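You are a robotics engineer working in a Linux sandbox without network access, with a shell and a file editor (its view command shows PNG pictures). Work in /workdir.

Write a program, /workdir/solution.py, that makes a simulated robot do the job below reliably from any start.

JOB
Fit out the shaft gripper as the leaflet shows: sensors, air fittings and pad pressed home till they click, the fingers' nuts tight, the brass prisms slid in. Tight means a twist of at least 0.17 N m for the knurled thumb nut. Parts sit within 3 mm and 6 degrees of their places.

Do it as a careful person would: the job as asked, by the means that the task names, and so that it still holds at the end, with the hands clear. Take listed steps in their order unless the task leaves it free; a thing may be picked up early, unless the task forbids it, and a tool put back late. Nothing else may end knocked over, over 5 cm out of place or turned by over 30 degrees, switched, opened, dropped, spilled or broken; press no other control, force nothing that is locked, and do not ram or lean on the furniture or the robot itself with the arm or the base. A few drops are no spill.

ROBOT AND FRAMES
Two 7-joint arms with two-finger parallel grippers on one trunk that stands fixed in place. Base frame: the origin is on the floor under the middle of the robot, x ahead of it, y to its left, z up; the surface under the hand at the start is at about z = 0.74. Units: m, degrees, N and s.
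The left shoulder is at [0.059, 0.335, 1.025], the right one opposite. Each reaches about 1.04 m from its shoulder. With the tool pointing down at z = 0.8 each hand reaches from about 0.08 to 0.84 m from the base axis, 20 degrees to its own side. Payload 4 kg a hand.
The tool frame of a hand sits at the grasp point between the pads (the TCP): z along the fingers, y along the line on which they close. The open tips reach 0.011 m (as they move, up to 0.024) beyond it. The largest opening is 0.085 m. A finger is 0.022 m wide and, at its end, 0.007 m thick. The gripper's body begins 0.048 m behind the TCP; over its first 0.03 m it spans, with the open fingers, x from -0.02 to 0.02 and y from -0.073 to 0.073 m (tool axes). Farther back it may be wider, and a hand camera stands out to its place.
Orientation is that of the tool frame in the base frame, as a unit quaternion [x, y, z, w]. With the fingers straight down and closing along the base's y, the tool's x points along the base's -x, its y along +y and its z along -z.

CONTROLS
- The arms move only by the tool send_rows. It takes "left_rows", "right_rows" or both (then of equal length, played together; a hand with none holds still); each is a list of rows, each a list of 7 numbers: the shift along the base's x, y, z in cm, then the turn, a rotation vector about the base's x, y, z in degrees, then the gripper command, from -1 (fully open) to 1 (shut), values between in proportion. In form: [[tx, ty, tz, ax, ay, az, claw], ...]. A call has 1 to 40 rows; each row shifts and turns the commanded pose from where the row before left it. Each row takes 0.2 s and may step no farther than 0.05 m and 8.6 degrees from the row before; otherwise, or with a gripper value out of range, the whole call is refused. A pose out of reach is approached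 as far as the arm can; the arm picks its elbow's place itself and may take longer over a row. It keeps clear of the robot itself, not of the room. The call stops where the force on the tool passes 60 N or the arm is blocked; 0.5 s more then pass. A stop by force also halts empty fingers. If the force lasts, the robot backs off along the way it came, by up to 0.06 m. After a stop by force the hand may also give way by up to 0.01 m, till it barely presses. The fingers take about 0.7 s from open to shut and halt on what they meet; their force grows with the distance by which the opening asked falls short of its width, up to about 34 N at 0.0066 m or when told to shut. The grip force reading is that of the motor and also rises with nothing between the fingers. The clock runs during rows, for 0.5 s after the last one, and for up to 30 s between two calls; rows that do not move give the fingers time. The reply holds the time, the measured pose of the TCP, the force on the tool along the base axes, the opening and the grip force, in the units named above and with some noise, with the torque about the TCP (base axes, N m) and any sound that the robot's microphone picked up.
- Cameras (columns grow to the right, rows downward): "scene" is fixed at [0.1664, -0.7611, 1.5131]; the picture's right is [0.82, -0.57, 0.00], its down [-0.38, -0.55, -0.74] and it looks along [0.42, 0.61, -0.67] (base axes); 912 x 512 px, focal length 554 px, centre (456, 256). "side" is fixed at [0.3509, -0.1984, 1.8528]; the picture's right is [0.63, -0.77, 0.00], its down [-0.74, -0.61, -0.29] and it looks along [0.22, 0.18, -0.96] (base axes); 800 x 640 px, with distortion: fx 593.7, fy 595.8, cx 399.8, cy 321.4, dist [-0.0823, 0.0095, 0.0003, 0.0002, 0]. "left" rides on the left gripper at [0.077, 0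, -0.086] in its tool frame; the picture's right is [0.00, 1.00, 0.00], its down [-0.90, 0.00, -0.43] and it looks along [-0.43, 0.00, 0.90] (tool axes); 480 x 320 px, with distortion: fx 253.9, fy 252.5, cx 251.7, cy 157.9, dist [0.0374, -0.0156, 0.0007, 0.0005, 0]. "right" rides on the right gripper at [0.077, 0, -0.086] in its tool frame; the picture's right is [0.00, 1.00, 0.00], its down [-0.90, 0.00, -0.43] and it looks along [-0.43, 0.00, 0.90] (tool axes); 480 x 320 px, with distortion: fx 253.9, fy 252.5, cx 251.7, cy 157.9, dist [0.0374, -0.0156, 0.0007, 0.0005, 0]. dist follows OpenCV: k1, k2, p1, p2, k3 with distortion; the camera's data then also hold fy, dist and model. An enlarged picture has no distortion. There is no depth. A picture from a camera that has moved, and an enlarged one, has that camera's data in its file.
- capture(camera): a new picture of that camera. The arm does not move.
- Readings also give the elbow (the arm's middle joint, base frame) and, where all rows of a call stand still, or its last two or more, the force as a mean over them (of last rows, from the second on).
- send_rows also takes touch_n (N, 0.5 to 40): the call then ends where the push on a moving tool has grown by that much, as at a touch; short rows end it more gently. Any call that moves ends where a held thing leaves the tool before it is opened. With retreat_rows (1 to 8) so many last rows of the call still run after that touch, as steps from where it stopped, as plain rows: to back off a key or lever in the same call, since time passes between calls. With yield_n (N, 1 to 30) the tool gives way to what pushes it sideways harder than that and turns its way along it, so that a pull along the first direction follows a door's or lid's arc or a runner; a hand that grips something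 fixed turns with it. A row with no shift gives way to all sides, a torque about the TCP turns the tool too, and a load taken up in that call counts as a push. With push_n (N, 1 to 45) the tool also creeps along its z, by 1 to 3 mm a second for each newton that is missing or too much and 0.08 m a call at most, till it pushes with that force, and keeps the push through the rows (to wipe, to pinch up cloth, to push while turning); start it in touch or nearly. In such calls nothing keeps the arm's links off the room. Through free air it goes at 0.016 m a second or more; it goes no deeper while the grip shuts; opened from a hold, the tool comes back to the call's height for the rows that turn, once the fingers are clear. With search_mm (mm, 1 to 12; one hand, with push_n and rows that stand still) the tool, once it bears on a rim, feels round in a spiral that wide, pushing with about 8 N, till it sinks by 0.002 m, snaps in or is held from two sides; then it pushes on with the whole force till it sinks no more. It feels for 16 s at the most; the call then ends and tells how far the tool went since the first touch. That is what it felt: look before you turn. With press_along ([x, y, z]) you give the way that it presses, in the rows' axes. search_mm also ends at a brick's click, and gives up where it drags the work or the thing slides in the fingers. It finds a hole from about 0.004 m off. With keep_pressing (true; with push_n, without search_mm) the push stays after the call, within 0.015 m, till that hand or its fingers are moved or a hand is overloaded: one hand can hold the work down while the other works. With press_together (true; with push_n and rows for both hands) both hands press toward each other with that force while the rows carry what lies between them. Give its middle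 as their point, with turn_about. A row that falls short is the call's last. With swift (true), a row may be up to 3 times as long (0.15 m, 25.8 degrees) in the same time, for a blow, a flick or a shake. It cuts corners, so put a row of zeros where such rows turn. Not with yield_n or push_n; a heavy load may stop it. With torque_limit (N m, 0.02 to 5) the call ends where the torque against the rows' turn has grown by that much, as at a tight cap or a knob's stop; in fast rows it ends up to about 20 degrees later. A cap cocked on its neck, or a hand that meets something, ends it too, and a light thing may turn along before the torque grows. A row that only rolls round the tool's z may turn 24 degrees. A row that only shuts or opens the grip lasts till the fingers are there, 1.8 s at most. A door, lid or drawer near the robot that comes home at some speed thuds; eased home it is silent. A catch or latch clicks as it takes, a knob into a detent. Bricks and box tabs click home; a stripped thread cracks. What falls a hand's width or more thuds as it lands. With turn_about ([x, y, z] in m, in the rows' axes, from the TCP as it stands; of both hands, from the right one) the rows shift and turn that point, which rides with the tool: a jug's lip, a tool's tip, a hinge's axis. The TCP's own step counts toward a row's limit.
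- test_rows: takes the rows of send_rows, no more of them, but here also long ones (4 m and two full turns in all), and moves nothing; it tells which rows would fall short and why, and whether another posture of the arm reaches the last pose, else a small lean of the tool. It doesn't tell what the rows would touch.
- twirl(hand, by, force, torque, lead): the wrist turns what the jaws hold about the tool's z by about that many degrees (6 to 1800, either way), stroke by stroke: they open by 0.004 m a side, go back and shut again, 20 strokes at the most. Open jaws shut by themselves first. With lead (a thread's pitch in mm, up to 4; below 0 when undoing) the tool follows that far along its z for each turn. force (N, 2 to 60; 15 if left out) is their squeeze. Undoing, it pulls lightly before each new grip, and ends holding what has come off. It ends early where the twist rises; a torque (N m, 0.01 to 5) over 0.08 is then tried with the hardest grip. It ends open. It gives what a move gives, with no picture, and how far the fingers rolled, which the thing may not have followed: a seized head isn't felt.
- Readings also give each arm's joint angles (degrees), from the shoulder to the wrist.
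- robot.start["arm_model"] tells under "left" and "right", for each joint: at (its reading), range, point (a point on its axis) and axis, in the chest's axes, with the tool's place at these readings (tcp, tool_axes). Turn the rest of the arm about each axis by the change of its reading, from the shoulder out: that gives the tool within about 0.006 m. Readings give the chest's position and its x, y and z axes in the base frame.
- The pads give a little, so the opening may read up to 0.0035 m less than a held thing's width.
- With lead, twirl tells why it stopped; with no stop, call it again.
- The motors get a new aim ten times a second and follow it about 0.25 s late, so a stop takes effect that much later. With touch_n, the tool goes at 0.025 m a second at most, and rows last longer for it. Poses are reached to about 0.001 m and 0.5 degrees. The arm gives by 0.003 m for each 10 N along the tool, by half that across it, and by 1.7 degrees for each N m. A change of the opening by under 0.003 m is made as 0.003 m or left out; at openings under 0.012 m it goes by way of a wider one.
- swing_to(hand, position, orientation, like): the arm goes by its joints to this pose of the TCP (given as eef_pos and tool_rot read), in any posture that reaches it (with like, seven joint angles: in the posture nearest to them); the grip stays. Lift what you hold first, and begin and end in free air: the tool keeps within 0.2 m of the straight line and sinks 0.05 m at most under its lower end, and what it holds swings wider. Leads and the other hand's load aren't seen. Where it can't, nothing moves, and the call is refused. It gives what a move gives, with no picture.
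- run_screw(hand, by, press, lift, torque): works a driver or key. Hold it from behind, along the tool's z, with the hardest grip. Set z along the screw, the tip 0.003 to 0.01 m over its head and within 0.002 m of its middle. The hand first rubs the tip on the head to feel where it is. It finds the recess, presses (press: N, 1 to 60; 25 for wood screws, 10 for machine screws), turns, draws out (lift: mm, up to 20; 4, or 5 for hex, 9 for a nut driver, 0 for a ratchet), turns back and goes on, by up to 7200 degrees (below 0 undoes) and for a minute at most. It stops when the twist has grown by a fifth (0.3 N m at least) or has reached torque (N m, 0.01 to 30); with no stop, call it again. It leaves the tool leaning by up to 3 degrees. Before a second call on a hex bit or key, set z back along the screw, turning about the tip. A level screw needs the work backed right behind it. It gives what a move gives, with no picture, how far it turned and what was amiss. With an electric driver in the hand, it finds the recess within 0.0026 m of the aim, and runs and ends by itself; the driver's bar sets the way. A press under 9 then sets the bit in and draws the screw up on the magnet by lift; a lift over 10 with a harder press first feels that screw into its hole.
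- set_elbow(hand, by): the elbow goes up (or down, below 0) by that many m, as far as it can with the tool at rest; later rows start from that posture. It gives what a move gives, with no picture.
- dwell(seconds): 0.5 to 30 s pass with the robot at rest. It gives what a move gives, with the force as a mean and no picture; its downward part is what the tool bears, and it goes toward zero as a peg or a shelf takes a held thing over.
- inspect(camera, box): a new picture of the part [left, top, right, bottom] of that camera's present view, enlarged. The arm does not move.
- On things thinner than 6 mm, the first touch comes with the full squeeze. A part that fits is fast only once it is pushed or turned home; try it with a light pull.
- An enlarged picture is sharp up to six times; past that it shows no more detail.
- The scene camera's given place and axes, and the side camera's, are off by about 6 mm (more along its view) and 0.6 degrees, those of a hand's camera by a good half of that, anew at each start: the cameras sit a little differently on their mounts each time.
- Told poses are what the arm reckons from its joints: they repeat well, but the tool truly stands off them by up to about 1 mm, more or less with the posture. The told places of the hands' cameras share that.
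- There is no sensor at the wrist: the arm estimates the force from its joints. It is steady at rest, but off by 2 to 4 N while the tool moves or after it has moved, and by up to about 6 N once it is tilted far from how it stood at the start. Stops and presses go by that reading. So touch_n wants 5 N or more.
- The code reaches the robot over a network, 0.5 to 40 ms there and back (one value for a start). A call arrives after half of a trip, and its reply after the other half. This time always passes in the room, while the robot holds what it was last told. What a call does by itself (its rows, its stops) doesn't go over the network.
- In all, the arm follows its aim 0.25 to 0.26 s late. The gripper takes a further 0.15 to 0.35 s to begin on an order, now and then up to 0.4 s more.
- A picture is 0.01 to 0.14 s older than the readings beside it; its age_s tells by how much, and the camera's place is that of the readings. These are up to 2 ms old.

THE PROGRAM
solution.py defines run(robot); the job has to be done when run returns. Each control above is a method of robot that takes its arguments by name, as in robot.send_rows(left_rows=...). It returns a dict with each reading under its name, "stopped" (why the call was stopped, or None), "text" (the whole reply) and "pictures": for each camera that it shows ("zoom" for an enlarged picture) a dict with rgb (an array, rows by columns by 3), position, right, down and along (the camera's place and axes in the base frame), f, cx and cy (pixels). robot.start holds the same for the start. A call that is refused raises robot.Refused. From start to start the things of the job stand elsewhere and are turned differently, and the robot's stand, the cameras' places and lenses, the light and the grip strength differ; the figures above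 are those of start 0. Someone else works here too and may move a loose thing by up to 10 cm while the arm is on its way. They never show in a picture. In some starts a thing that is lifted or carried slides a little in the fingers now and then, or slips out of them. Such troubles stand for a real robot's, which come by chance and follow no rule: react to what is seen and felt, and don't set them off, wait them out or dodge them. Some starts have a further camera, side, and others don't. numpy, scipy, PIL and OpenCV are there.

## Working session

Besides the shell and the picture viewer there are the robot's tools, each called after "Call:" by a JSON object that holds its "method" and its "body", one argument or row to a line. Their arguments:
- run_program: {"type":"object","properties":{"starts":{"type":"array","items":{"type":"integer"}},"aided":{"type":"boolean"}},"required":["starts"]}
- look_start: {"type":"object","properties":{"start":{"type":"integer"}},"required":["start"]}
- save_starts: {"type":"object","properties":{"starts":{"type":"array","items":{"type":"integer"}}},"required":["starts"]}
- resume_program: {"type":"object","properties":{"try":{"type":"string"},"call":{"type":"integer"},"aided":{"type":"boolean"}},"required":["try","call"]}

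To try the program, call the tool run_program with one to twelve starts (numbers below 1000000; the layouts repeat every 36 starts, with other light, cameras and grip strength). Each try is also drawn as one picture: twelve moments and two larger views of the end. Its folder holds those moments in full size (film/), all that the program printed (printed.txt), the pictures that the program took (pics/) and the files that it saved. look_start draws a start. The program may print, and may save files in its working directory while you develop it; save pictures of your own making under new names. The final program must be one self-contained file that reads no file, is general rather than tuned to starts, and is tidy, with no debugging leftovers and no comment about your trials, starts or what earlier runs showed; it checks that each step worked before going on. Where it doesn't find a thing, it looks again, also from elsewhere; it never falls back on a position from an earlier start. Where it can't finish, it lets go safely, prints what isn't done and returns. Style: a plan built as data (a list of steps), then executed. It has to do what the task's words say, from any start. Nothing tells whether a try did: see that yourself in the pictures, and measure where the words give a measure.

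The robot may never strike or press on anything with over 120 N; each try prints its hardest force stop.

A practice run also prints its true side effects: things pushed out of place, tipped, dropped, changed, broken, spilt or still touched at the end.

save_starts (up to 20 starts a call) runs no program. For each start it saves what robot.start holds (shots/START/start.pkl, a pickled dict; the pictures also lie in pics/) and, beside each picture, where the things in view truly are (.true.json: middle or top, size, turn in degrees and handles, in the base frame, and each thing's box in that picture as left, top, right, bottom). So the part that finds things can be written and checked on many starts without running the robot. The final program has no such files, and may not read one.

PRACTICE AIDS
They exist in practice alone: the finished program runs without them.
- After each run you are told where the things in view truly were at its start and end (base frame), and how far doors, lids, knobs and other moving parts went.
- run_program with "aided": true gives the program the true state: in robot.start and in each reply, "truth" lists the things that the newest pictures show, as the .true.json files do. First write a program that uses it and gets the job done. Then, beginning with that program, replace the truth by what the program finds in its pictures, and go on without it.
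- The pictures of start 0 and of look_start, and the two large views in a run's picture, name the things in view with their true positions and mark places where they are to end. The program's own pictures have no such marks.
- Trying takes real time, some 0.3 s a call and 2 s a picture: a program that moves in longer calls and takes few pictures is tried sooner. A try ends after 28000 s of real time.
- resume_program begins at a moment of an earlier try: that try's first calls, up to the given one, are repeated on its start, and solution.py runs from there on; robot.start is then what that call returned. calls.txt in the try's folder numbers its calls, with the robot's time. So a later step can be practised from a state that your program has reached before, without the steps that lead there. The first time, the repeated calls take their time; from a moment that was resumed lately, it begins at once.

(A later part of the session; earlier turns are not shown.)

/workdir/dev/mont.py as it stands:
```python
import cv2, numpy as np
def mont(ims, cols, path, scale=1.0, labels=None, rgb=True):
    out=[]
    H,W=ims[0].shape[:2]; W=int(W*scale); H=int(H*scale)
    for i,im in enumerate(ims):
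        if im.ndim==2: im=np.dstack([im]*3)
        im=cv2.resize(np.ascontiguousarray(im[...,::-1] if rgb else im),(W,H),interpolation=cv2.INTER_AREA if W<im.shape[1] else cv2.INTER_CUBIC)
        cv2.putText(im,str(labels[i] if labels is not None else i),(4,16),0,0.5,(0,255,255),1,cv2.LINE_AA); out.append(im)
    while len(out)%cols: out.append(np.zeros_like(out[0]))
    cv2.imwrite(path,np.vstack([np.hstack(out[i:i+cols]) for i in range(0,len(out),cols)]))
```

```bash
cd /workdir && ls . src dev runs && wc -l src/*.py dev/*.py && cat src/a_geom.py src/b_shape.py src/c_kit.py
```

```text
.:
dev
pics
runs
shots
solution.py
src
start0
v

dev:
ba0.py
base0.py
bodies.pkl
body3.txt
body_fit.pkl
lib.py
meas.py
meas_body.py
meas_body2.py
meas_body3.py
meas_parts.py
mont.py
o1.txt
t1.py
t_find.py
t_lay.py
tri.py

runs:
003_start0
004_start0
005_start0
006_start0
007_start0
008_start1
008_start11
008_start2
008_start3
008_start6
008_start9

src:
a_geom.py
b_shape.py
c_kit.py
d_fit.py
e_find.py
f_hand.py
   78 src/a_geom.py
  150 src/b_shape.py
   80 src/c_kit.py
  130 src/d_fit.py
  172 src/e_find.py
  121 src/f_hand.py
   31 dev/ba0.py
   42 dev/base0.py
   18 dev/lib.py
   45 dev/meas.py
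   36 dev/meas_body.py
   41 dev/meas_body2.py
   13 dev/meas_body3.py
   49 dev/meas_parts.py
   10 dev/mont.py
   16 dev/t1.py
   24 dev/t_find.py
   13 dev/t_lay.py
   19 dev/tri.py
 1088 total
import itertools
from dataclasses import dataclass
from functools import cached_property

import cv2
import numpy as np
from scipy.spatial import ConvexHull
from scipy.spatial.transform import Rotation

MM = 0.001
TABLE_Z = 0.74


# ---------------------------------------------------------------- poses (4 x 4 matrices)

def pose(xyz=(0, 0, 0), rotvec=(0, 0, 0)):
    """A pose from a position in m and a rotation vector in degrees."""
    T = np.eye(4)
    T[:3, :3] = cv2.Rodrigues(np.radians(np.asarray(rotvec, float)))[0]
    T[:3, 3] = xyz
    return T


def flat(x, y, z, yaw=0.0):
    return pose((x, y, z), (0, 0, yaw))


def inverse(T):
    out = np.eye(4)
    out[:3, :3] = T[:3, :3].T
    out[:3, 3] = -T[:3, :3].T @ T[:3, 3]
    return out


def apply(T, points):
    return np.asarray(points, float) @ T[:3, :3].T + T[:3, 3]


def shifted(T, by):
    out = T.copy()
    out[:3, 3] += by
    return out


def raised(T, dz):
    return shifted(T, (0, 0, dz))


def turned(T, rotvec, about=None):
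    """T turned about axes of the base frame that run through a point (its own origin by default)."""
    about = T[:3, 3] if about is None else np.asarray(about)
    return pose(about, rotvec) @ shifted(T, -about)


def turn_between(A, B):
    """The rotation vector, in degrees about the base axes, that takes A to B."""
    return Rotation.from_matrix(B[:3, :3] @ A[:3, :3].T).as_rotvec(degrees=True)


def yaw_of(T):
    return np.degrees(np.arctan2(T[1, 0], T[0, 0]))


def tilt_of(T):
    return np.degrees(np.arccos(np.clip(T[2, 2], -1, 1)))


def wrap(angle):
    return (angle + 180.0) % 360.0 - 180.0


def norm(v):
    return float(np.linalg.norm(v))


def unit(v):
    v = np.asarray(v, float)
    return v / np.maximum(np.linalg.norm(v, axis=-1, keepdims=True), 1e-12)


# ---------------------------------------------------------------- shapes made of convex solids

class Solid:
    """A convex solid: its corners, its face planes and its sharp edges."""

    def __init__(self, corners_mm, colour, edges=True):
        self.corners = np.asarray(corners_mm, float) * MM
        self.colour = colour
        hull = ConvexHull(self.corners)
        self.planes = np.unique(np.round(hull.equations, 7), axis=0)
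        self.triangles, self.facing = self.corners[hull.simplices], hull.equations[:, :3]
        self.edges = []
        if edges:
            on = np.abs(self.corners @ self.planes[:, :3].T + self.planes[:, 3]) < 1e-6
            for i, j in itertools.combinations(hull.vertices, 2):
                normals = self.planes[on[i] & on[j], :3]
                if len(normals) > 1 and (normals @ normals.T).min() < 0.97:
                    self.edges.append((self.corners[i], self.corners[j]))

    def skin(self, spacing):
        """Points spread over the surface with their normals, as rows of six numbers."""
        a, b, c = self.triangles.transpose(1, 0, 2)
        area = np.cumsum(np.linalg.norm(np.cross(b - a, c - a), axis=1)) / 2
        which = np.searchsorted(area, np.arange(spacing ** 2 / 2, area[-1], spacing ** 2))
        uv = np.outer(np.arange(1, len(which) + 1), (0.7549, 0.5698)) % 1
        uv = np.where(uv.sum(1, keepdims=True) > 1, 1 - uv, uv)
        return np.c_[a[which] + uv[:, :1] * (b - a)[which] + uv[:, 1:] * (c - a)[which], self.facing[which]]

    def distance(self, points):
        """Below 0 inside; outside, a lower bound of the distance."""
        return (points @ self.planes[:, :3].T + self.planes[:, 3]).max(-1)

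    def hides(self, eye, points, grow):
        """Which of the points lie behind the solid, seen from the eye."""
        at_eye = self.planes[:, :3] @ eye + self.planes[:, 3] - grow
        rate = (points - eye) @ self.planes[:, :3].T
        rate[np.abs(rate) < 1e-12] = 1e-12
        cross = -at_eye / rate
        return np.where(rate < 0, cross, 0).max(1) < np.where(rate > 0, cross, 1).min(1)


def box(x0, x1, y0, y1, z0, z1, colour, edges=True):
    return Solid(list(itertools.product((x0, x1), (y0, y1), (z0, z1))), colour, edges)


def extrusion(profile_xz, y0, y1, colour):
    return Solid([(x, y, z) for x, z in profile_xz for y in (y0, y1)], colour)


def bevelled_post(x, y, half_x, half_y, bevel, z0, z1, colour):
    outline = [(sx * a, sy * b) for sx in (-1, 1) for sy in (-1, 1)
               for a, b in ((half_x, half_y - bevel), (half_x - bevel, half_y))]
    return Solid([(x + a, y + b, z) for a, b in outline for z in (z0, z1)], colour)


class Lathe(Solid):
    """A convex turned solid about a vertical axis, from its (radius, height) profile."""

    def __init__(self, profile_mm, colour, x=0.0, y=0.0, sides=20):
        angles = np.arange(sides) * 2 * np.pi / sides
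        super().__init__([(x + r * np.cos(a), y + r * np.sin(a), z) for r, z in profile_mm for a in angles],
                         colour, edges=False)
        self.axis = np.array([x, y]) * MM
        self.profile = np.asarray(profile_mm, float) * MM

    def outline(self, eye):
        """The straight parts of the silhouette, as pairs of end points."""
        to_eye = eye[:2] - self.axis
        for (r0, z0), (r1, z1) in zip(self.profile, self.profile[1:]):
            cosine = (r0 + (r1 - r0) * (eye[2] - z0) / (z1 - z0)) / max(norm(to_eye), 1e-9)
            if abs(cosine) < 0.98:
                for side in (-1, 1):
                    a = np.arctan2(to_eye[1], to_eye[0]) + side * np.arccos(cosine)
                    way = np.array([np.cos(a), np.sin(a)])
                    yield np.r_[self.axis + r0 * way, z0], np.r_[self.axis + r1 * way, z1]


def along_lines(lines, spacing):
    """Points on straight lines with their directions, as rows of six numbers."""
    rows = [np.zeros((0, 6))]
    for a, b in lines:
        n = max(1, int(round(norm(b - a) / spacing)))
        rows.append(np.c_[a + np.outer((np.arange(n) + 0.5) / n, b - a), np.tile(unit(b - a), (n, 1))])
    return np.vstack(rows)


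def along_ring(x, y, z, radius, spacing):
    n = max(8, int(2 * np.pi * radius / spacing))
    a = (np.arange(n) + 0.5) * 2 * np.pi / n
    return np.c_[x + radius * np.cos(a), y + radius * np.sin(a), np.full(n, z), -np.sin(a), np.cos(a), np.zeros(n)]


class Shape:
    """A rigid thing: convex solids, and holes' rims as (x, y, z, radius) in mm."""

    def __init__(self, solids, rims=(), spacing=0.8):
        self.solids = solids
        self.spacing = spacing * MM
        self.corners = np.vstack([s.corners for s in solids])
        self.corners = self.corners[ConvexHull(self.corners).vertices]
        self.middle = (self.corners.min(0) + self.corners.max(0)) / 2
        self.radius = np.linalg.norm(self.corners - self.middle, axis=1).max()
        rings = [(*s.axis, z, r) for s in solids if isinstance(s, Lathe) for r, z in s.profile]
        samples = np.vstack([along_lines([e for s in solids for e in s.edges], self.spacing)]
                            + [along_ring(*ring, self.spacing) for ring in rings])
        self.samples = np.vstack([samples[self._sharp(samples)]]
                                 + [along_ring(*(np.array(rim) * MM), self.spacing) for rim in rims])

    @cached_property
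    def skin(self):
        """Points on the outer surface with their normals, and the colour at each."""
        patches = [s.skin(3 * self.spacing) for s in self.solids]
        rows = np.vstack(patches)
        colours = np.repeat([s.colour for s in self.solids], [len(p) for p in patches])
        outer = self.distance(rows[:, :3] + 0.2 * MM * rows[:, 3:]) > 0
        return rows[outer], colours[outer]

    def skin_seen_from(self, eye):
        rows, colours = self.skin
        seen = (unit(eye - rows[:, :3]) * rows[:, 3:]).sum(1) > 0.2
        seen[seen] = ~self.hides(eye, rows[seen, :3], -0.06 * MM)
        return rows[seen], colours[seen]

    def _sharp(self, samples):
        """Drops the seams at which two solids join flush."""
        u = unit(np.cross(samples[:, 3:], (0.31, 0.57, 0.76)))
        v = np.cross(samples[:, 3:], u)
        a = np.arange(24) * np.pi / 12
        around = samples[:, None, :3] + 0.15 * MM * (u[:, None] * np.cos(a)[:, None] + v[:, None] * np.sin(a)[:, None])
        share = (self.distance(around) < 1e-7).mean(1)
        return (np.abs(share - 0.5) > 0.02) & (share < 0.95)

    def distance(self, points):
        return np.min([s.distance(points) for s in self.solids], axis=0)

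    def hides(self, eye, points, grow):
        hidden = np.zeros(len(points), bool)
        rays = unit(points - eye)
        near = np.linalg.norm(np.cross(rays, self.middle - eye), axis=1) < self.radius + max(grow, 0) + MM
        for s in self.solids if near.any() else ():
            test = np.flatnonzero(near & ~hidden)
            hidden[test] = s.hides(eye, points[test], grow)
        return hidden

    def edges_seen_from(self, eye, thin=1):
        lines = [line for s in self.solids if isinstance(s, Lathe) for line in s.outline(eye)]
        samples = np.vstack([self.samples, along_lines(lines, self.spacing)])[::thin]
        return samples[~self.hides(eye, samples[:, :3], -0.06 * MM)]


# ---------------------------------------------------------------- the kit and the robot's jaws (mm)

# The body's frame: origin on the bench under the middle pin, x away from the air nipples, y along the slides.
ROW, STUD, DOWEL, SOCKET, NIPPLE = 36.0, 93.0, 67.0, 62.0, -82.0
DECK_TOP, SLIDE_TOP, MANIFOLD_TOP = 51.0, 60.0, 30.0
CORNERS = [(1, 1), (1, -1), (-1, 1), (-1, -1)]


def make_body():
    solids = [box(-99.2, 61.8, -125.5, 125.5, 0, 11.7, "metal"),
              box(-95.4, -68.6, -99.4, 99.4, 11.7, MANIFOLD_TOP, "metal"),
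              box(-57.7, 57.7, -118.5, 118.5, 11.7, DECK_TOP, "black"),
              Lathe([(4.8, DECK_TOP), (4.8, 64.8), (3.8, 65.9)], "metal", sides=12)]
    for side in (-1, 1):
        solids.append(bevelled_post(0, side * SOCKET, 11.6, 11.6, 1.2, DECK_TOP, 74.5, "black"))
        solids += [Lathe([(3.9, MANIFOLD_TOP), (3.9, 41), (2.8, 42.1)], "brass", NIPPLE, side * y, 12)
                   for y in (25, 75)]
    for sx, sy in CORNERS:
        solids += [box(sx * 20.4, sx * 51.55, sy * 30.35, sy * 111.6, DECK_TOP, SLIDE_TOP, "metal"),
                   Lathe([(3, SLIDE_TOP), (3, 81), (1.8, 82)], "metal", sx * ROW, sy * STUD, 12),
                   Lathe([(2.95, SLIDE_TOP), (2.95, 68.3), (1.9, 69.4)], "metal", sx * ROW, sy * DOWEL, 12)]
    return Shape(solids, [(0, side * SOCKET, 74.5, 7.05) for side in (-1, 1)], spacing=2.0)


def make_finger():
    solids = [box(-38.75, 38.75, -14.8, 14.8, 0, 12.1, "metal"),
              box(18.8, 38.75, -14.8, 14.8, 12.1, 36.2, "metal"),
              extrusion([(18.8, 36.2), (28.8, 36.2), (28.8, 72), (25.1, 72), (18.8, 62.2)], -14.8, 14.8, "metal")]
    for side in (-1, 1):
        solids += [box(28.8, 38.75, side * 9.4, side * 14.8, 36.2, 72, "metal"),
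                   box(35.05, 38.75, side * 4.4, side * 9.4, 36.2, 72, "metal")]
    return Shape(solids, [(-22, 0, 12.1, 3.35), (3.9, 0, 12.1, 3.35)], spacing=1.2)


def make_prism():
    def tapered(xs, half, xs_end):
        return Solid([(x, s * half, z) for x in xs for s in (-1, 1) for z in (2.5, 33.5)]
                     + [(x, s * (half - 1.2), z) for x in xs_end for s in (-1, 1) for z in (0, 36)], "brass")

    return Shape([extrusion([(-2.1, 0), (12.3, 0), (12.3, 4.5), (4.35, 18), (-2.1, 18)], -14.8, 14.8, "brass"),
                  extrusion([(-2.1, 36), (12.3, 36), (12.3, 31.5), (4.35, 18), (-2.1, 18)], -14.8, 14.8, "brass"),
                  tapered((-12.2, -6.8), 9, (-11, -8)), tapered((-8, -2.1), 4, (-8, -2.1))])


def make_jaw():
    """One pad of the robot's gripper: origin at the tip of its face, y outward."""
    outline = ((11, -37.5), (11, -3.4), (10, -1), (7.6, 0))
    return Shape([Solid([(s * x, y, z) for s in (-1, 1) for y in (0, 6.6) for x, z in outline], "black")], spacing=1.5)


BODY = make_body()
FINGER = make_finger()
PRISM = make_prism()
PAD = Shape([Lathe([(12, 0), (12, 29)], "red"), Lathe([(9, 29), (9, 41), (6, 44)], "red")])
SENSOR = Shape([Lathe([(5.2, 0), (6, 0.8), (6, 44.8)], "steel"), Lathe([(6, 44.8), (6, 53.3), (5.3, 54)], "orange")],
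               [(0, 0, 44.8, 6)])
VALVE = Shape([Lathe([(9.5, 0), (9.5, 25)], "blue"), Lathe([(5.7, 25), (5.7, 36)], "steel")])
SILENCER = Shape([Lathe([(9.5, 0), (9.5, 15.1)], "black"), Lathe([(8.5, 15.1), (8.5, 38), (6.5, 41)], "brown")])
NUT = Shape([Lathe([(6.8, 0), (6.8, 13)], "black"), Lathe([(12.3, 13), (12.3, 24)], "black")], [(0, 0, 24, 4.05)])
HOLDER = Shape([bevelled_post(0, 0, 54, 24, 3.5, 0, 23.5, "wood")], [(s * 28, 0, 23.5, 7.5) for s in (-1, 1)], 1.5)
JAW = make_jaw()
JAW_WITH_LINKS = Shape(JAW.solids + [
    box(-7.5, 7.5, 6.6, 13.2, -40, -6, "black", False),
    Solid([(s * x, y, z) for s in (-1, 1)
           for x, y, z in ((13.5, 1, -38), (13.5, 14, -37), (13.5, 31, -46), (20, 1, -62), (20, 38, -62),
                           (20, -8, -100), (20, 50, -100))], "black", False)], spacing=5.0)

CAMERA_MOUNT = pose((0.077, 0, -0.086), (0, -25.5, 0)) @ flat(0, 0, 0, 90)
WIDEST = 0.0853


def tip_depth(opening):
    """How far the jaws' tips reach beyond the TCP."""
    return np.sqrt(0.0575 ** 2 - (opening / 2 - 0.0057) ** 2) - 0.0327


def jaw_poses(opening):
    return [flat(0, 0, 0, yaw) @ pose((0, opening / 2 + 0.1 * MM, tip_depth(opening))) for yaw in (0, 180)]
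```

```bash
cd /workdir && cat src/d_fit.py src/e_find.py
```

```text
# ---------------------------------------------------------------- pictures, and shapes fitted to their edges

class View:
    """An undistorted picture of a hand's camera, with the tool's pose and the jaws' opening at that time."""

    def __init__(self, picture, tool, camera_in_tool, opening):
        self.rgb = np.asarray(picture["rgb"], np.float32)
        self.f = float(picture["f"])
        self.centre = np.array([picture["cx"], picture["cy"]]) - 0.5
        self.tool, self.opening = tool, opening
        self.camera = tool @ camera_in_tool
        self.covers = [(JAW_WITH_LINKS, tool @ jaw) for jaw in jaw_poses(opening)]
        self.maps = None
        self._blurred = {}

    def pixels(self, in_camera):
        return self.f * in_camera[..., :2] / np.maximum(in_camera[..., 2:], 0.01) + self.centre

    def project(self, points):
        return self.pixels(apply(inverse(self.camera), points))

    def inside(self, pixels, border=2.0):
        return ((pixels > border) & (pixels < np.array(self.rgb.shape[1::-1]) - 1 - border)).all(-1)

    def on_level(self, pixels, z):
        rays = np.c_[(np.atleast_2d(pixels) - self.centre) / self.f, np.ones(len(np.atleast_2d(pixels)))]
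        rays = rays @ self.camera[:3, :3].T
        return self.camera[:3, 3] + rays * ((z - self.camera[2, 3]) / np.minimum(rays[:, 2:], -0.05))

    def colours(self, pixels, blur=0.6):
        if blur not in self._blurred:
            self._blurred[blur] = cv2.GaussianBlur(self.rgb, (0, 0), blur)
        return lookup(self._blurred[blur], pixels)

    def covered(self):
        """The pixels that the jaws and the other known things take up."""
        mask = np.zeros(self.rgb.shape[:2], np.uint8)
        for shape, T in self.covers:
            for solid in shape.solids:
                outline = cv2.convexHull(np.round(self.project(apply(T, solid.corners))).astype(np.int32))
                cv2.fillConvexPoly(mask, outline, 1)
        return cv2.dilate(mask, np.ones((5, 5))) > 0

    def unhidden(self, points, covers=()):
        """Which points of the base frame are in the picture and not behind the jaws or the given things."""
        free = self.inside(self.project(points))
        for shape, T in list(self.covers) + list(covers):
            to_shape = inverse(T)
            test = np.flatnonzero(free)
            free[test] = ~shape.hides(apply(to_shape, self.camera[:3, 3]), apply(to_shape, points[test]), 0.7 * MM)
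        return free


def lookup(image, pixels):
    """The picture's values at fractional pixels, an array of any shape with 2 as its last size."""
    flat_pixels = pixels.reshape(-1, 2).astype(np.float32)
    count = len(flat_pixels)
    grid = np.zeros(((count // 1024 + 1) * 1024, 2), np.float32)
    grid[:count] = flat_pixels
    values = cv2.remap(image, grid.reshape(-1, 1024, 2), None, cv2.INTER_LINEAR, borderMode=cv2.BORDER_REPLICATE)
    return values.reshape(-1, *image.shape[2:])[:count].reshape(pixels.shape[:-1] + image.shape[2:])


class Matches:
    """For the visible edges of a shape, the nearest clear edges of a picture."""

    def __init__(self, view, shape, in_camera, reach, covers=()):
        samples = shape.edges_seen_from(inverse(in_camera)[:3, 3])
        samples = samples[view.unhidden(apply(view.camera @ in_camera, samples[:, :3]), covers)]
        self.view, self.points = view, samples[:, :3]
        self.scale = view.f * MM / max(apply(in_camera, shape.middle)[2], 0.05)
        at = view.pixels(apply(in_camera, self.points))
        run = view.pixels(apply(in_camera, self.points + 0.1 * MM * samples[:, 3:])) - at
        self.length = np.linalg.norm(run, axis=1) * shape.spacing / (0.1 * MM)
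        tangent = unit(run)
        self.normal = tangent[:, ::-1] * (1, -1)
        self.reach = float(np.clip(reach * self.scale, 2.0, 60.0))
        steps = np.arange(-int(self.reach) - 2, int(self.reach) + 3)
        line = at[:, None] + steps[:, None] * self.normal[:, None]
        colour = sum(view.colours(line + s * tangent[:, None]) for s in (-1.5, 0, 1.5)) / 3
        slope = np.linalg.norm(colour[:, 2:] - colour[:, :-2], axis=-1)
        contrast = slope / (colour[:, 1:-1].mean(-1) + 60)
        peak = (slope[:, 1:-1] >= slope[:, :-2]) & (slope[:, 1:-1] > slope[:, 2:])
        clear = np.clip((contrast[:, 1:-1] - 0.04) / 0.16, 0, 1) * peak
        merit = (clear + 0.3 * contrast[:, 1:-1] * peak) * np.exp(-(steps[2:-2] / self.reach) ** 2)
        k, rows = merit.argmax(1), np.arange(len(at))
        before, top, after = slope[rows, k], slope[rows, k + 1], slope[rows, k + 2]
        fraction = np.clip(0.5 * (after - before) / np.maximum(2 * top - before - after, 1e-6), -0.5, 0.5)
        self.offset = steps[2:-2][k] + fraction
        self.target = at + self.offset[:, None] * self.normal
        self.clear = clear[rows, k]

    def residuals(self, in_camera):
        return ((self.view.pixels(apply(in_camera, self.points)) - self.target) * self.normal).sum(1)

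    def weights(self, residuals, tight):
        spread = max(0.6, self.reach * tight)
        return self.clear * np.minimum(self.length / 8, 1) / (spread ** 2 + residuals ** 2)

    def support(self):
        """The share of the visible edges, by length, that the picture bears out."""
        near = np.exp(-(self.offset / max(1.2, 0.3 * self.scale)) ** 2)
        return float((np.minimum(3 * self.clear, 1) * near) @ self.length / max(self.length.sum(), 1.0))


def fit_edges(sightings, poses_of, sigma, reaches, start=None):
    """Finds the numbers x that lay shapes on the pictures' edges.

    sightings lists (view, shape, things that may hide it); poses_of(x) gives each shape's pose in its camera;
    sigma is how far each number may stray from 0; reaches (mm) is how far each round looks for an edge.
    """
    sigma = np.asarray(sigma, float)
    x = np.zeros(len(sigma)) if start is None else np.array(start, float)
    for reach in reaches:
        matches = [Matches(view, shape, T, reach, covers) for (view, shape, covers), T in zip(sightings, poses_of(x))]

        def residuals(at):
            return np.concatenate([m.residuals(T) for m, T in zip(matches, poses_of(at))])

        r = residuals(x)
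        J = np.stack([(residuals(x + d) - r) / 1e-3 for d in np.diag(sigma * 1e-3)], axis=1)
        cuts = np.cumsum([len(m.points) for m in matches])[:-1]
        step = np.zeros(len(x))
        for tight in (1.0, 0.5, 0.25, 0.15, 0.15):
            w = np.concatenate([m.weights(e, tight) for m, e in zip(matches, np.split(r + J @ step, cuts))])
            step = -np.linalg.solve(J.T @ (J * w[:, None]) + np.eye(len(x)), J.T @ (w * r) + x / sigma)
        x = x + step * sigma
    return x, [Matches(view, shape, T, reaches[-1], covers) for (view, shape, covers), T in zip(sightings, poses_of(x))]


# ---------------------------------------------------------------- finding things in a picture

def ramp(value, zero, one):
    return np.clip((value - zero) / (one - zero), 0, 1)


def colour_maps(view):
    """For each colour of the kit, how well each pixel has it (0 to 1)."""
    if view.maps is None:
        rgb = cv2.GaussianBlur(view.rgb, (0, 0), 0.7)
        hue, sat, value = cv2.split(cv2.cvtColor(rgb / 255, cv2.COLOR_RGB2HSV))
        greenness = (rgb[..., 1] - rgb[..., 0]) / (rgb[..., 1] + 10)

        def tint(low, high, saturation):
            off = np.abs(wrap(hue - (low + high) / 2)) - (high - low) / 2
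            return ramp(off, 5, 0) * ramp(sat, saturation - 0.1, saturation) * ramp(value, 0.08, 0.14)

        green = tint(85, 190, 0.12) * ramp(greenness, 0.04, 0.1)
        light = value / (np.median(value[green > 0.5]) if (green > 0.5).mean() > 0.1 else 0.55)
        plain = ramp(sat * value, 0.2, 0.12)
        view.maps = {
            "green": green,
            "red": tint(-22, 9, 0.42),
            "orange": tint(12, 32, 0.45) * ramp(light, 0.5, 0.7),
            "brown": tint(10, 40, 0.3) * ramp(light, 1.6, 1.3),
            "wood": tint(20, 45, 0.25),
            "brass": np.maximum(tint(37, 75, 0.32), ramp(value, 0.88, 0.96)),
            "blue": tint(200, 245, 0.4),
            "black": plain * np.maximum(ramp(light, 0.42, 0.3), ramp(light, 0.85, 0.7) * ramp(greenness, 0.12, 0.06)),
            "metal": plain * ramp(light, 0.6, 0.8) * ramp(greenness, 0.11, 0.06)}
    return view.maps


def coloured_spots(view, shape, T, covers=()):
    """Pixels at which a shape should show a telling colour, and those colours. Upright metal mirrors the bench."""
    rows, colours = shape.skin_seen_from(apply(inverse(T), view.camera[:3, 3]))
    points = apply(T, rows[:, :3])
    telling = (colours != "steel") & ((colours != "metal") | (rows[:, 3:] @ T[2, :3] > 0.8))
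    telling &= view.unhidden(points, covers)
    return view.project(points[telling]), colours[telling]


def colour_agreement(view, shape, T, covers=()):
    pixels, colours = coloured_spots(view, shape, T, covers)
    maps = colour_maps(view)
    return (sum(lookup(maps[c], pixels[colours == c]).sum() for c in set(colours)) + 1) / (len(colours) + 2)


def blobs(view, colour, z, smallest, largest):
    """Where patches of a colour are, taken at height z; sizes are areas in m^2."""
    mask = (colour_maps(view)[colour] > 0.5) & ~view.covered()
    count, _, stats, middles = cv2.connectedComponentsWithStats(mask.astype(np.uint8))
    places = view.on_level(middles[1:], z) if count > 1 else np.zeros((0, 3))
    areas = stats[1:, cv2.CC_STAT_AREA] * (apply(inverse(view.camera), places)[:, 2] / view.f) ** 2
    order = np.argsort(-areas)
    return places[order][(areas[order] > smallest) & (areas[order] < largest)]


class Matcher:
    """Slides a shape's outline and colours over a picture, shrunk to about a pixel a millimetre at one place."""

    def __init__(self, view, place, radius, pixel=MM):
        self.view = view
        per_metre = view.f / max(apply(inverse(view.camera), place)[2], 0.05)
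        self.shrink = min(1.0, 1 / (per_metre * pixel))
        self.span = max(1, int(radius * per_metre * self.shrink))
        rgb = cv2.GaussianBlur(self._small(view.rgb), (0, 0), 0.6)
        gy, gx = np.gradient(rgb, axis=(0, 1)) / (rgb.mean(2, keepdims=True) + 60)
        xx, xy, yy = (gx * gx).sum(2), (gx * gy).sum(2), (gy * gy).sum(2)
        strength, angle = ramp(np.sqrt(xx + yy), 0.02, 0.09), 0.5 * np.arctan2(2 * xy, xx - yy)
        self.maps = {c: self._small(m) for c, m in colour_maps(view).items()}
        for k in range(12):
            response = (strength * np.cos(angle - k * np.pi / 12) ** 8).astype(np.float32)
            self.maps[k] = cv2.GaussianBlur(cv2.dilate(response, np.ones((3, 3))), (0, 0), 1.0)
        self.maps = {k: np.pad(m, self.span + 1) for k, m in self.maps.items()}

    def _small(self, image):
        return cv2.resize(np.float32(image), None, fx=self.shrink, fy=self.shrink, interpolation=cv2.INTER_AREA)

    def _slide(self, pixels, keys, count):
        total = np.zeros((2 * self.span + 1,) * 2, np.float32)
        chosen = np.unique(np.linspace(0, len(keys) - 1, count).astype(int)) if len(keys) else []
        for i in chosen:
            u, v = ((pixels[i] + 0.5) * self.shrink).astype(int) + 1
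            total += self.maps[keys[i]][v:v + len(total), u:u + len(total)]
        return total / max(len(chosen), count / 4)

    def best_shift(self, shape, T, covers=()):
        """How well the shape in this pose matches at best, and the pixel where its middle then is."""
        view = self.view
        samples = shape.edges_seen_from(apply(inverse(T), view.camera[:3, 3]), thin=3)
        samples = samples[view.unhidden(apply(T, samples[:, :3]), covers)]
        at = view.project(apply(T, samples[:, :3]))
        run = view.project(apply(T, samples[:, :3] + MM * samples[:, 3:])) - at
        directions = np.round(np.arctan2(run[:, 0], -run[:, 1]) * 12 / np.pi).astype(int) % 12
        score = self._slide(at, directions, 120) + 0.6 * self._slide(*coloured_spots(view, shape, T, covers), 60)
        v, u = np.unravel_index(score.argmax(), score.shape)
        return score[v, u] / 1.6, view.project(apply(T, shape.middle)) + (np.array([u, v]) - self.span) / self.shrink


@dataclass
class Found:
    pose: np.ndarray
    support: float
    colour: float

    @property
    def score(self):
        return self.support * min(1.0, 0.3 + self.colour)


ON_BENCH = (0.01, 0.01, 0.0004, 0.01, 0.01, 8)
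FREE = (0.005, 0.005, 0.005, 5, 5, 5)


def refine(views, shape, T, sigma, reaches, covers=(), axes=None):
    """Fits one thing to pictures. sigma: how far it may shift (m) and turn (degrees) along the given axes."""
    frame = pose(apply(T, shape.middle))
    if axes is not None:
        frame[:3, :3] = axes[:3, :3]
    in_frame = inverse(frame) @ T

    def moved(x):
        return frame @ pose(x[:3], x[3:]) @ in_frame

    x, matches = fit_edges([(v, shape, covers) for v in views],
                           lambda x: [inverse(v.camera) @ moved(x) for v in views], sigma, reaches)
    return Found(moved(x), float(np.mean([m.support() for m in matches])),
                 float(np.mean([colour_agreement(v, shape, moved(x), covers) for v in views])))


def recognise(view, shape, attitudes, place, radius, covers=(), sigma=ON_BENCH, keep=3, pixel=MM):
    """The best match of a shape near a place. attitudes are the poses it may have, apart from x and y."""
    sight = view.project(place)
    if not view.inside(sight):
        return Found(np.eye(4), 0.0, 0.0)

    def put(T, pixel_of_middle):
        middle = apply(T, shape.middle)
        return shifted(T, view.on_level(pixel_of_middle, middle[2])[0] - middle)

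    matcher = Matcher(view, place, radius, pixel)
    ranked = sorted(((*matcher.best_shift(shape, put(T, sight), covers), T) for T in attitudes), key=lambda r: -r[0])
    reaches = np.array([3, 2, 1.2, 0.8, 0.6]) * pixel / MM
    return max((refine([view], shape, put(T, at), sigma, reaches, covers) for _, at, T in ranked[:keep]),
               key=lambda found: found.score)


def all_round(T, step):
    return [flat(0, 0, 0, yaw) @ T for yaw in np.arange(0, 360, step)]


def spot_body(view):
    """Where the body's four bright slides on their dark deck show best: (how well, pose up to a half turn)."""
    cell, z = 0.004, TABLE_Z + SLIDE_TOP * MM
    xs, ys = np.arange(0.2, 1.1, cell), np.arange(-0.7, 0.7, cell)
    grid = np.stack([*np.meshgrid(xs, ys, indexing="ij"), np.full((len(xs), len(ys)), z)], axis=-1)
    maps, pixels = colour_maps(view), view.project(grid)
    contrast = (maps["metal"] - maps["black"]) * ~view.covered()
    plan_view = np.float32(lookup(np.float32(contrast), pixels) * view.inside(pixels))
    local = np.stack(np.meshgrid(*[np.arange(-34, 35) * cell] * 2, [0], indexing="ij"), axis=-1)[:, :, 0]
    best = (-1.0, None)
    for yaw in range(-90, 90, 3):
        x, y = np.abs(apply(flat(0, 0, 0, -yaw), local) / MM).transpose(2, 0, 1)[:2]
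        pattern = np.float32(2.0 * ((x > 20) & (x < 52) & (y > 30) & (y < 112)) - ((x < 58) & (y < 118)))
        _, score, _, (j, i) = cv2.minMaxLoc(cv2.matchTemplate(plan_view, pattern, cv2.TM_CCORR))
        score /= np.abs(pattern).sum()
        if score > best[0]:
            best = (score, flat(xs[i + 34], ys[j + 34], TABLE_Z, yaw))
    return best
```

```bash
cd /workdir && cat src/f_hand.py dev/lib.py dev/t1.py dev/t_find.py dev/t_lay.py
```

```text
# ---------------------------------------------------------------- one arm with its camera

DOWN = pose(rotvec=(0, 180, 0))
SHOULDER = np.array([0.059, 0.335, 1.025])
ROW_SHIFT, ROW_TURN, MOST_ROWS = 0.04, 8.0, 38
WRIST_LIMIT = 182.0


class Trouble(Exception):
    """An attempt at a step did not work out."""


def pointing_down(x, y, z, yaw=0.0):
    """A tool pose with the jaws straight down; at yaw 0 the camera looks away from the robot."""
    return flat(x, y, z, yaw) @ DOWN


def lean_and_yaw(T):
    """Splits a tool pose into a lean from straight down (a rotation vector) and a yaw."""
    axis = np.cross((0, 0, -1), T[:3, 2])
    lean = unit(axis) * np.degrees(np.arctan2(norm(axis), -T[2, 2]))
    return lean, yaw_of(pose(rotvec=-lean) @ T @ DOWN)


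class Hand:
    def __init__(self, robot, name):
        self.robot, self.name = robot, name
        self.side = 1 if name == "left" else -1
        self.shoulder = SHOULDER * (1, self.side, 1)
        self.lens = robot.start["pictures"][name]
        self.mount_error = np.eye(4)
        self.claw = -1.0
        self.read(robot.start)

    def read(self, reply):
        self.pose = pose(reply[self.name + "_eef_pos"])
        self.pose[:3, :3] = Rotation.from_quat(reply[self.name + "_tool_rot"]).as_matrix()
        self.opening = reply[self.name + "_opening"]
        self.force = np.array(reply[self.name + "_wrist_force"])
        self.wrist = reply[self.name + "_joint angles"][6]
        return reply

    @property
    def camera_in_tool(self):
        return CAMERA_MOUNT @ self.mount_error

    # -- moving

    def send(self, steps, **options):
        """Plays steps of (shift in m, turn in degrees) with the present grip."""
        rows = [[float(v) for v in (*(np.array(s[:3]) * 100), *s[3:], self.claw)] for s in steps]
        return self.read(self.robot.send_rows(**{self.name + "_rows": rows}, **options))

    def hold_still(self, rows=2, **options):
        return self.send([np.zeros(6)] * rows, **options)

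    def bearing(self, T):
        return self.side * np.degrees(np.arctan2(T[1, 3] - self.shoulder[1], T[0, 3] - self.shoulder[0]))

    def wrist_at(self, T):
        """About how the last joint stands at a pose."""
        return wrap(178 + self.bearing(T) - self.side * lean_and_yaw(T)[1])

    def stretch(self, T):
        """The distance from the shoulder to the wrist at a pose."""
        return norm(apply(T, (0, 0, -0.31)) - self.shoulder)

    def steps_through(self, goals, pace):
        """Rows through the goals, turning the way round that the last joint allows."""
        steps, here, wrist = [], self.pose, self.wrist
        for goal in goals:
            (lean0, yaw0), (lean1, yaw1) = lean_and_yaw(here), lean_and_yaw(goal)
            wrist += self.bearing(goal) - self.bearing(here)
            turn = min((wrap(yaw1 - yaw0) + k * 360 for k in (-1, 0, 1)),
                       key=lambda t: abs(t) + 30 * max(abs(wrist - self.side * t) - WRIST_LIMIT, 0))
            wrist = np.clip(wrist - self.side * turn, -175, 175)
            start, way = here[:3, 3], goal[:3, 3] - here[:3, 3]
            n = int(np.ceil(max(norm(way) / pace, np.hypot(turn, norm(lean1 - lean0)) * 1.02 / ROW_TURN, 1)))
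            for s in np.arange(1, n + 1) / n:
                there = turned(pointing_down(*(start + s * way), yaw0 + s * turn), lean0 + s * (lean1 - lean0))
                step = np.r_[there[:3, 3] - here[:3, 3], turn_between(here, there)]
                pieces = int(np.ceil(norm(step[3:]) / 8.5)) or 1
                steps += [step / pieces] * pieces
                here = there
        return steps

    def move(self, *goals, pace=ROW_SHIFT):
        steps = self.steps_through(goals, pace)
        while steps:
            now, steps = steps[:MOST_ROWS], steps[MOST_ROWS:]
            reply = self.send(now + ([] if steps else [np.zeros(6)] * 2))
            if reply["stopped"]:
                raise Trouble(f"the {self.name} arm stopped: {reply['stopped']}")

    def miss(self, goal):
        return norm(goal[:3, 3] - self.pose[:3, 3]), norm(turn_between(self.pose, goal))

    def set_opening(self, opening):
        self.claw = float(np.clip(1 - 2 * opening / WIDEST, -1, 1))
        return self.hold_still(1)

    # -- looking

    def look(self, points=None, margin=0.0):
        """A picture enlarged round points of the base frame; with none, the whole view."""
        height, width = self.lens["rgb"].shape[:2]
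        size = np.array([width, height], float)
        middle, half = size / 2, size / 2
        if points is not None:
            seen = apply(inverse(self.pose @ self.camera_in_tool), np.atleast_2d(points))
            depth = np.maximum(seen[:, 2:], 0.03)
            pixels = self.lens["f"] * seen[:, :2] / depth + (self.lens["cx"], self.lens["cy"])
            rim = self.lens["f"] * margin / depth
            low, high = (pixels - rim).min(0), (pixels + rim).max(0)
            half = size / 2 * np.clip(((high - low) / size).max(), 1 / 6, 1)
            middle = np.clip((low + high) / 2, half, size - half)
        frame = [int(round(v)) for v in (*(middle - half), *(middle + half))]
        picture = self.robot.inspect(camera=self.name, box=frame)["pictures"]["zoom"]
        return View(picture, self.pose, self.camera_in_tool, self.opening)
import os
os.environ['OMP_NUM_THREADS']=os.environ['OPENBLAS_NUM_THREADS']='1'
import pickle, time, glob, json, sys
exec(compile(''.join(open(f).read() for f in sorted(glob.glob('/workdir/src/[a-y]_*.py'))),'all','exec'))
from mont import mont
np.set_printoptions(suppress=True,linewidth=200,precision=3)
def draw(view,items,scale=1,covers=()):
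    im=np.ascontiguousarray(view.rgb.astype(np.uint8)); im=cv2.resize(im,None,fx=scale,fy=scale,interpolation=cv2.INTER_CUBIC)
    for shape,T in items:
        s=shape.edges_seen_from(apply(inverse(T),view.camera[:3,3])); P=apply(T,s[:,:3]); P=P[view.unhidden(P,covers)]; p=(view.project(P)+.5)*scale-.5
        for u,v in np.round(p).astype(int):
            if 0<=u<im.shape[1] and 0<=v<im.shape[0]: im[v,u]=(255,0,255)
    return im
def truth(s):
    seen={}
    for f in glob.glob(f'/workdir/shots/{s}/pics/*.true.json'):
        for t in json.load(open(f))['things']: seen[(t['name'],tuple(t['centre']))]=t
    return list(seen.values())

import pickle
LOG=[]
_look=Hand.look
def look(self,*a,**k):
    v=_look(self,*a,**k); LOG.append((self.name,dict(rgb=v.rgb.astype(np.uint8),f=v.f,cx=v.centre[0]+.5,cy=v.centre[1]+.5),v.tool,v.opening)); return v
Hand.look=look
def run(robot):
    H=[Hand(robot,n) for n in('left','right')]
    H[1].move(pointing_down(.40,-.45,1.06,-15))
    for h in H:
        for x,y,z,r in[(.42,.12,1.06,0),(.68,.12,1.02,0),(.68,.45,1.02,10),(.40,.45,1.06,15)]:
            g=pointing_down(x,y*h.side,z,r*h.side); h.move(g); v=h.look(); print(h.miss(g),h.wrist,v.f,v.centre)
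            for u in(120,360):
                for w in(80,200): h.look(v.on_level(np.array([[u-118.,w],[u+118,w]]),.74))
    pickle.dump(LOG,open('log.pkl','wb')); print(' '*3000)
from lib import *
K={'pad':(PAD,'red',360,.015,1e-4),'valve':(VALVE,'blue',360,.015,6e-5),'silencer':(SILENCER,'brown',360,.02,1e-4),'nut':(NUT,'black',360,.015,2e-4),'prism':(PRISM,'brass',10,.018,2.5e-4),'finger':(FINGER,'metal',6,.05,2e-4),'holder':(HOLDER,'wood',6,.02,2e-3),'sensor':(SENSOR,'orange',360,.03,5e-5)}
for run in sys.argv[1:]:
    L=pickle.load(open(f'../runs/008_start{run}/log.pkl','rb')); V=[View(l[1],l[2],CAMERA_MOUNT,l[3]) for l in L]
    t=time.time(); sb=[spot_body(v) for v in V[::5]]; print(run,np.round([s[0] for s in sb],2),time.time()-t)
    i=np.argmax([s[0] for s in sb]); F=[refine([V[5*i]],BODY,sb[i][1]@flat(0,0,0,a),(.01,.01,.004,.3,.3,4),(6,4,3,2,1.5)) for a in(0,180)]
    print('body',[round(f.score,2) for f in F],F[0].pose[:3,3],yaw_of(F[0].pose)); B=F[0].pose
    res={k:[] for k in K}
    for i in range(0,40,5):
        for v in V[i:i+5]: v.covers.append((BODY,B))
        for k,(sh,col,step,rad,amin) in K.items():
            z0=.748 if k=='sensor' else .74
            for P in blobs(V[i],col,z0+sh.middle[2],amin,amin*25):
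                if abs(P[1]-B[1,3])>.6 or P[0]>1.0: continue
                vs=[v for v in V[i+1:i+5] if v.inside(v.project(P),25)]
                if not vs: continue
                t=time.time(); f=recognise(vs[0],sh,all_round(flat(0,0,z0),step),P,rad); res[k].append((f,time.time()-t))
    tr=truth(int(run))
    for k,r in res.items():
        o=[]
        for f,t in sorted(r,key=lambda a:-a[0].score)[:16]:
            m=[q for q in tr if k in q['name'] and norm(np.array(q['centre'][:2])-f.pose[:2,3])<.015]
            o.append(f'{f.score:.2f}'+(('*' if k not in('prism','finger') or abs(wrap(yaw_of(f.pose)-m[0]['yaw']))<3 else '?') if m else ''))
        print('  ',k,len(r),round(sum(t for f,t in r),1),'s',' '.join(o))
from lib import *
out={}
for s in range(36):
    d=pickle.load(open(f'../shots/{s}/start.pkl','rb')); best=[]
    for h in('left','right'):
        T=pose(d[h+'_eef_pos']); T[:3,:3]=Rotation.from_quat(d[h+'_tool_rot']).as_matrix()
        v=View(d['pictures'][h],T,CAMERA_MOUNT,.0853); best.append((*spot_body(v),v))
    sc,B,v=max(best,key=lambda b:b[0]); B=refine([v],BODY,B,(.01,.01,.001,.3,.3,4),(6,4,3,2)).pose
    out[s]=B
    dist=lambda p:[norm(np.array(p[:2])-(.059,.335*k)) for k in(1,-1)]
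    far=[(t['name'].split()[-1],round(min(dist(t['centre'])),2)) for t in truth(s) if min(dist(t['centre']))>.71]
    print(s,round(sc,2),B[:2,3],round(yaw_of(B)),np.round(dist(B[:2,3]),2),far)
pickle.dump(out,open('bodies.pkl','wb'))
```

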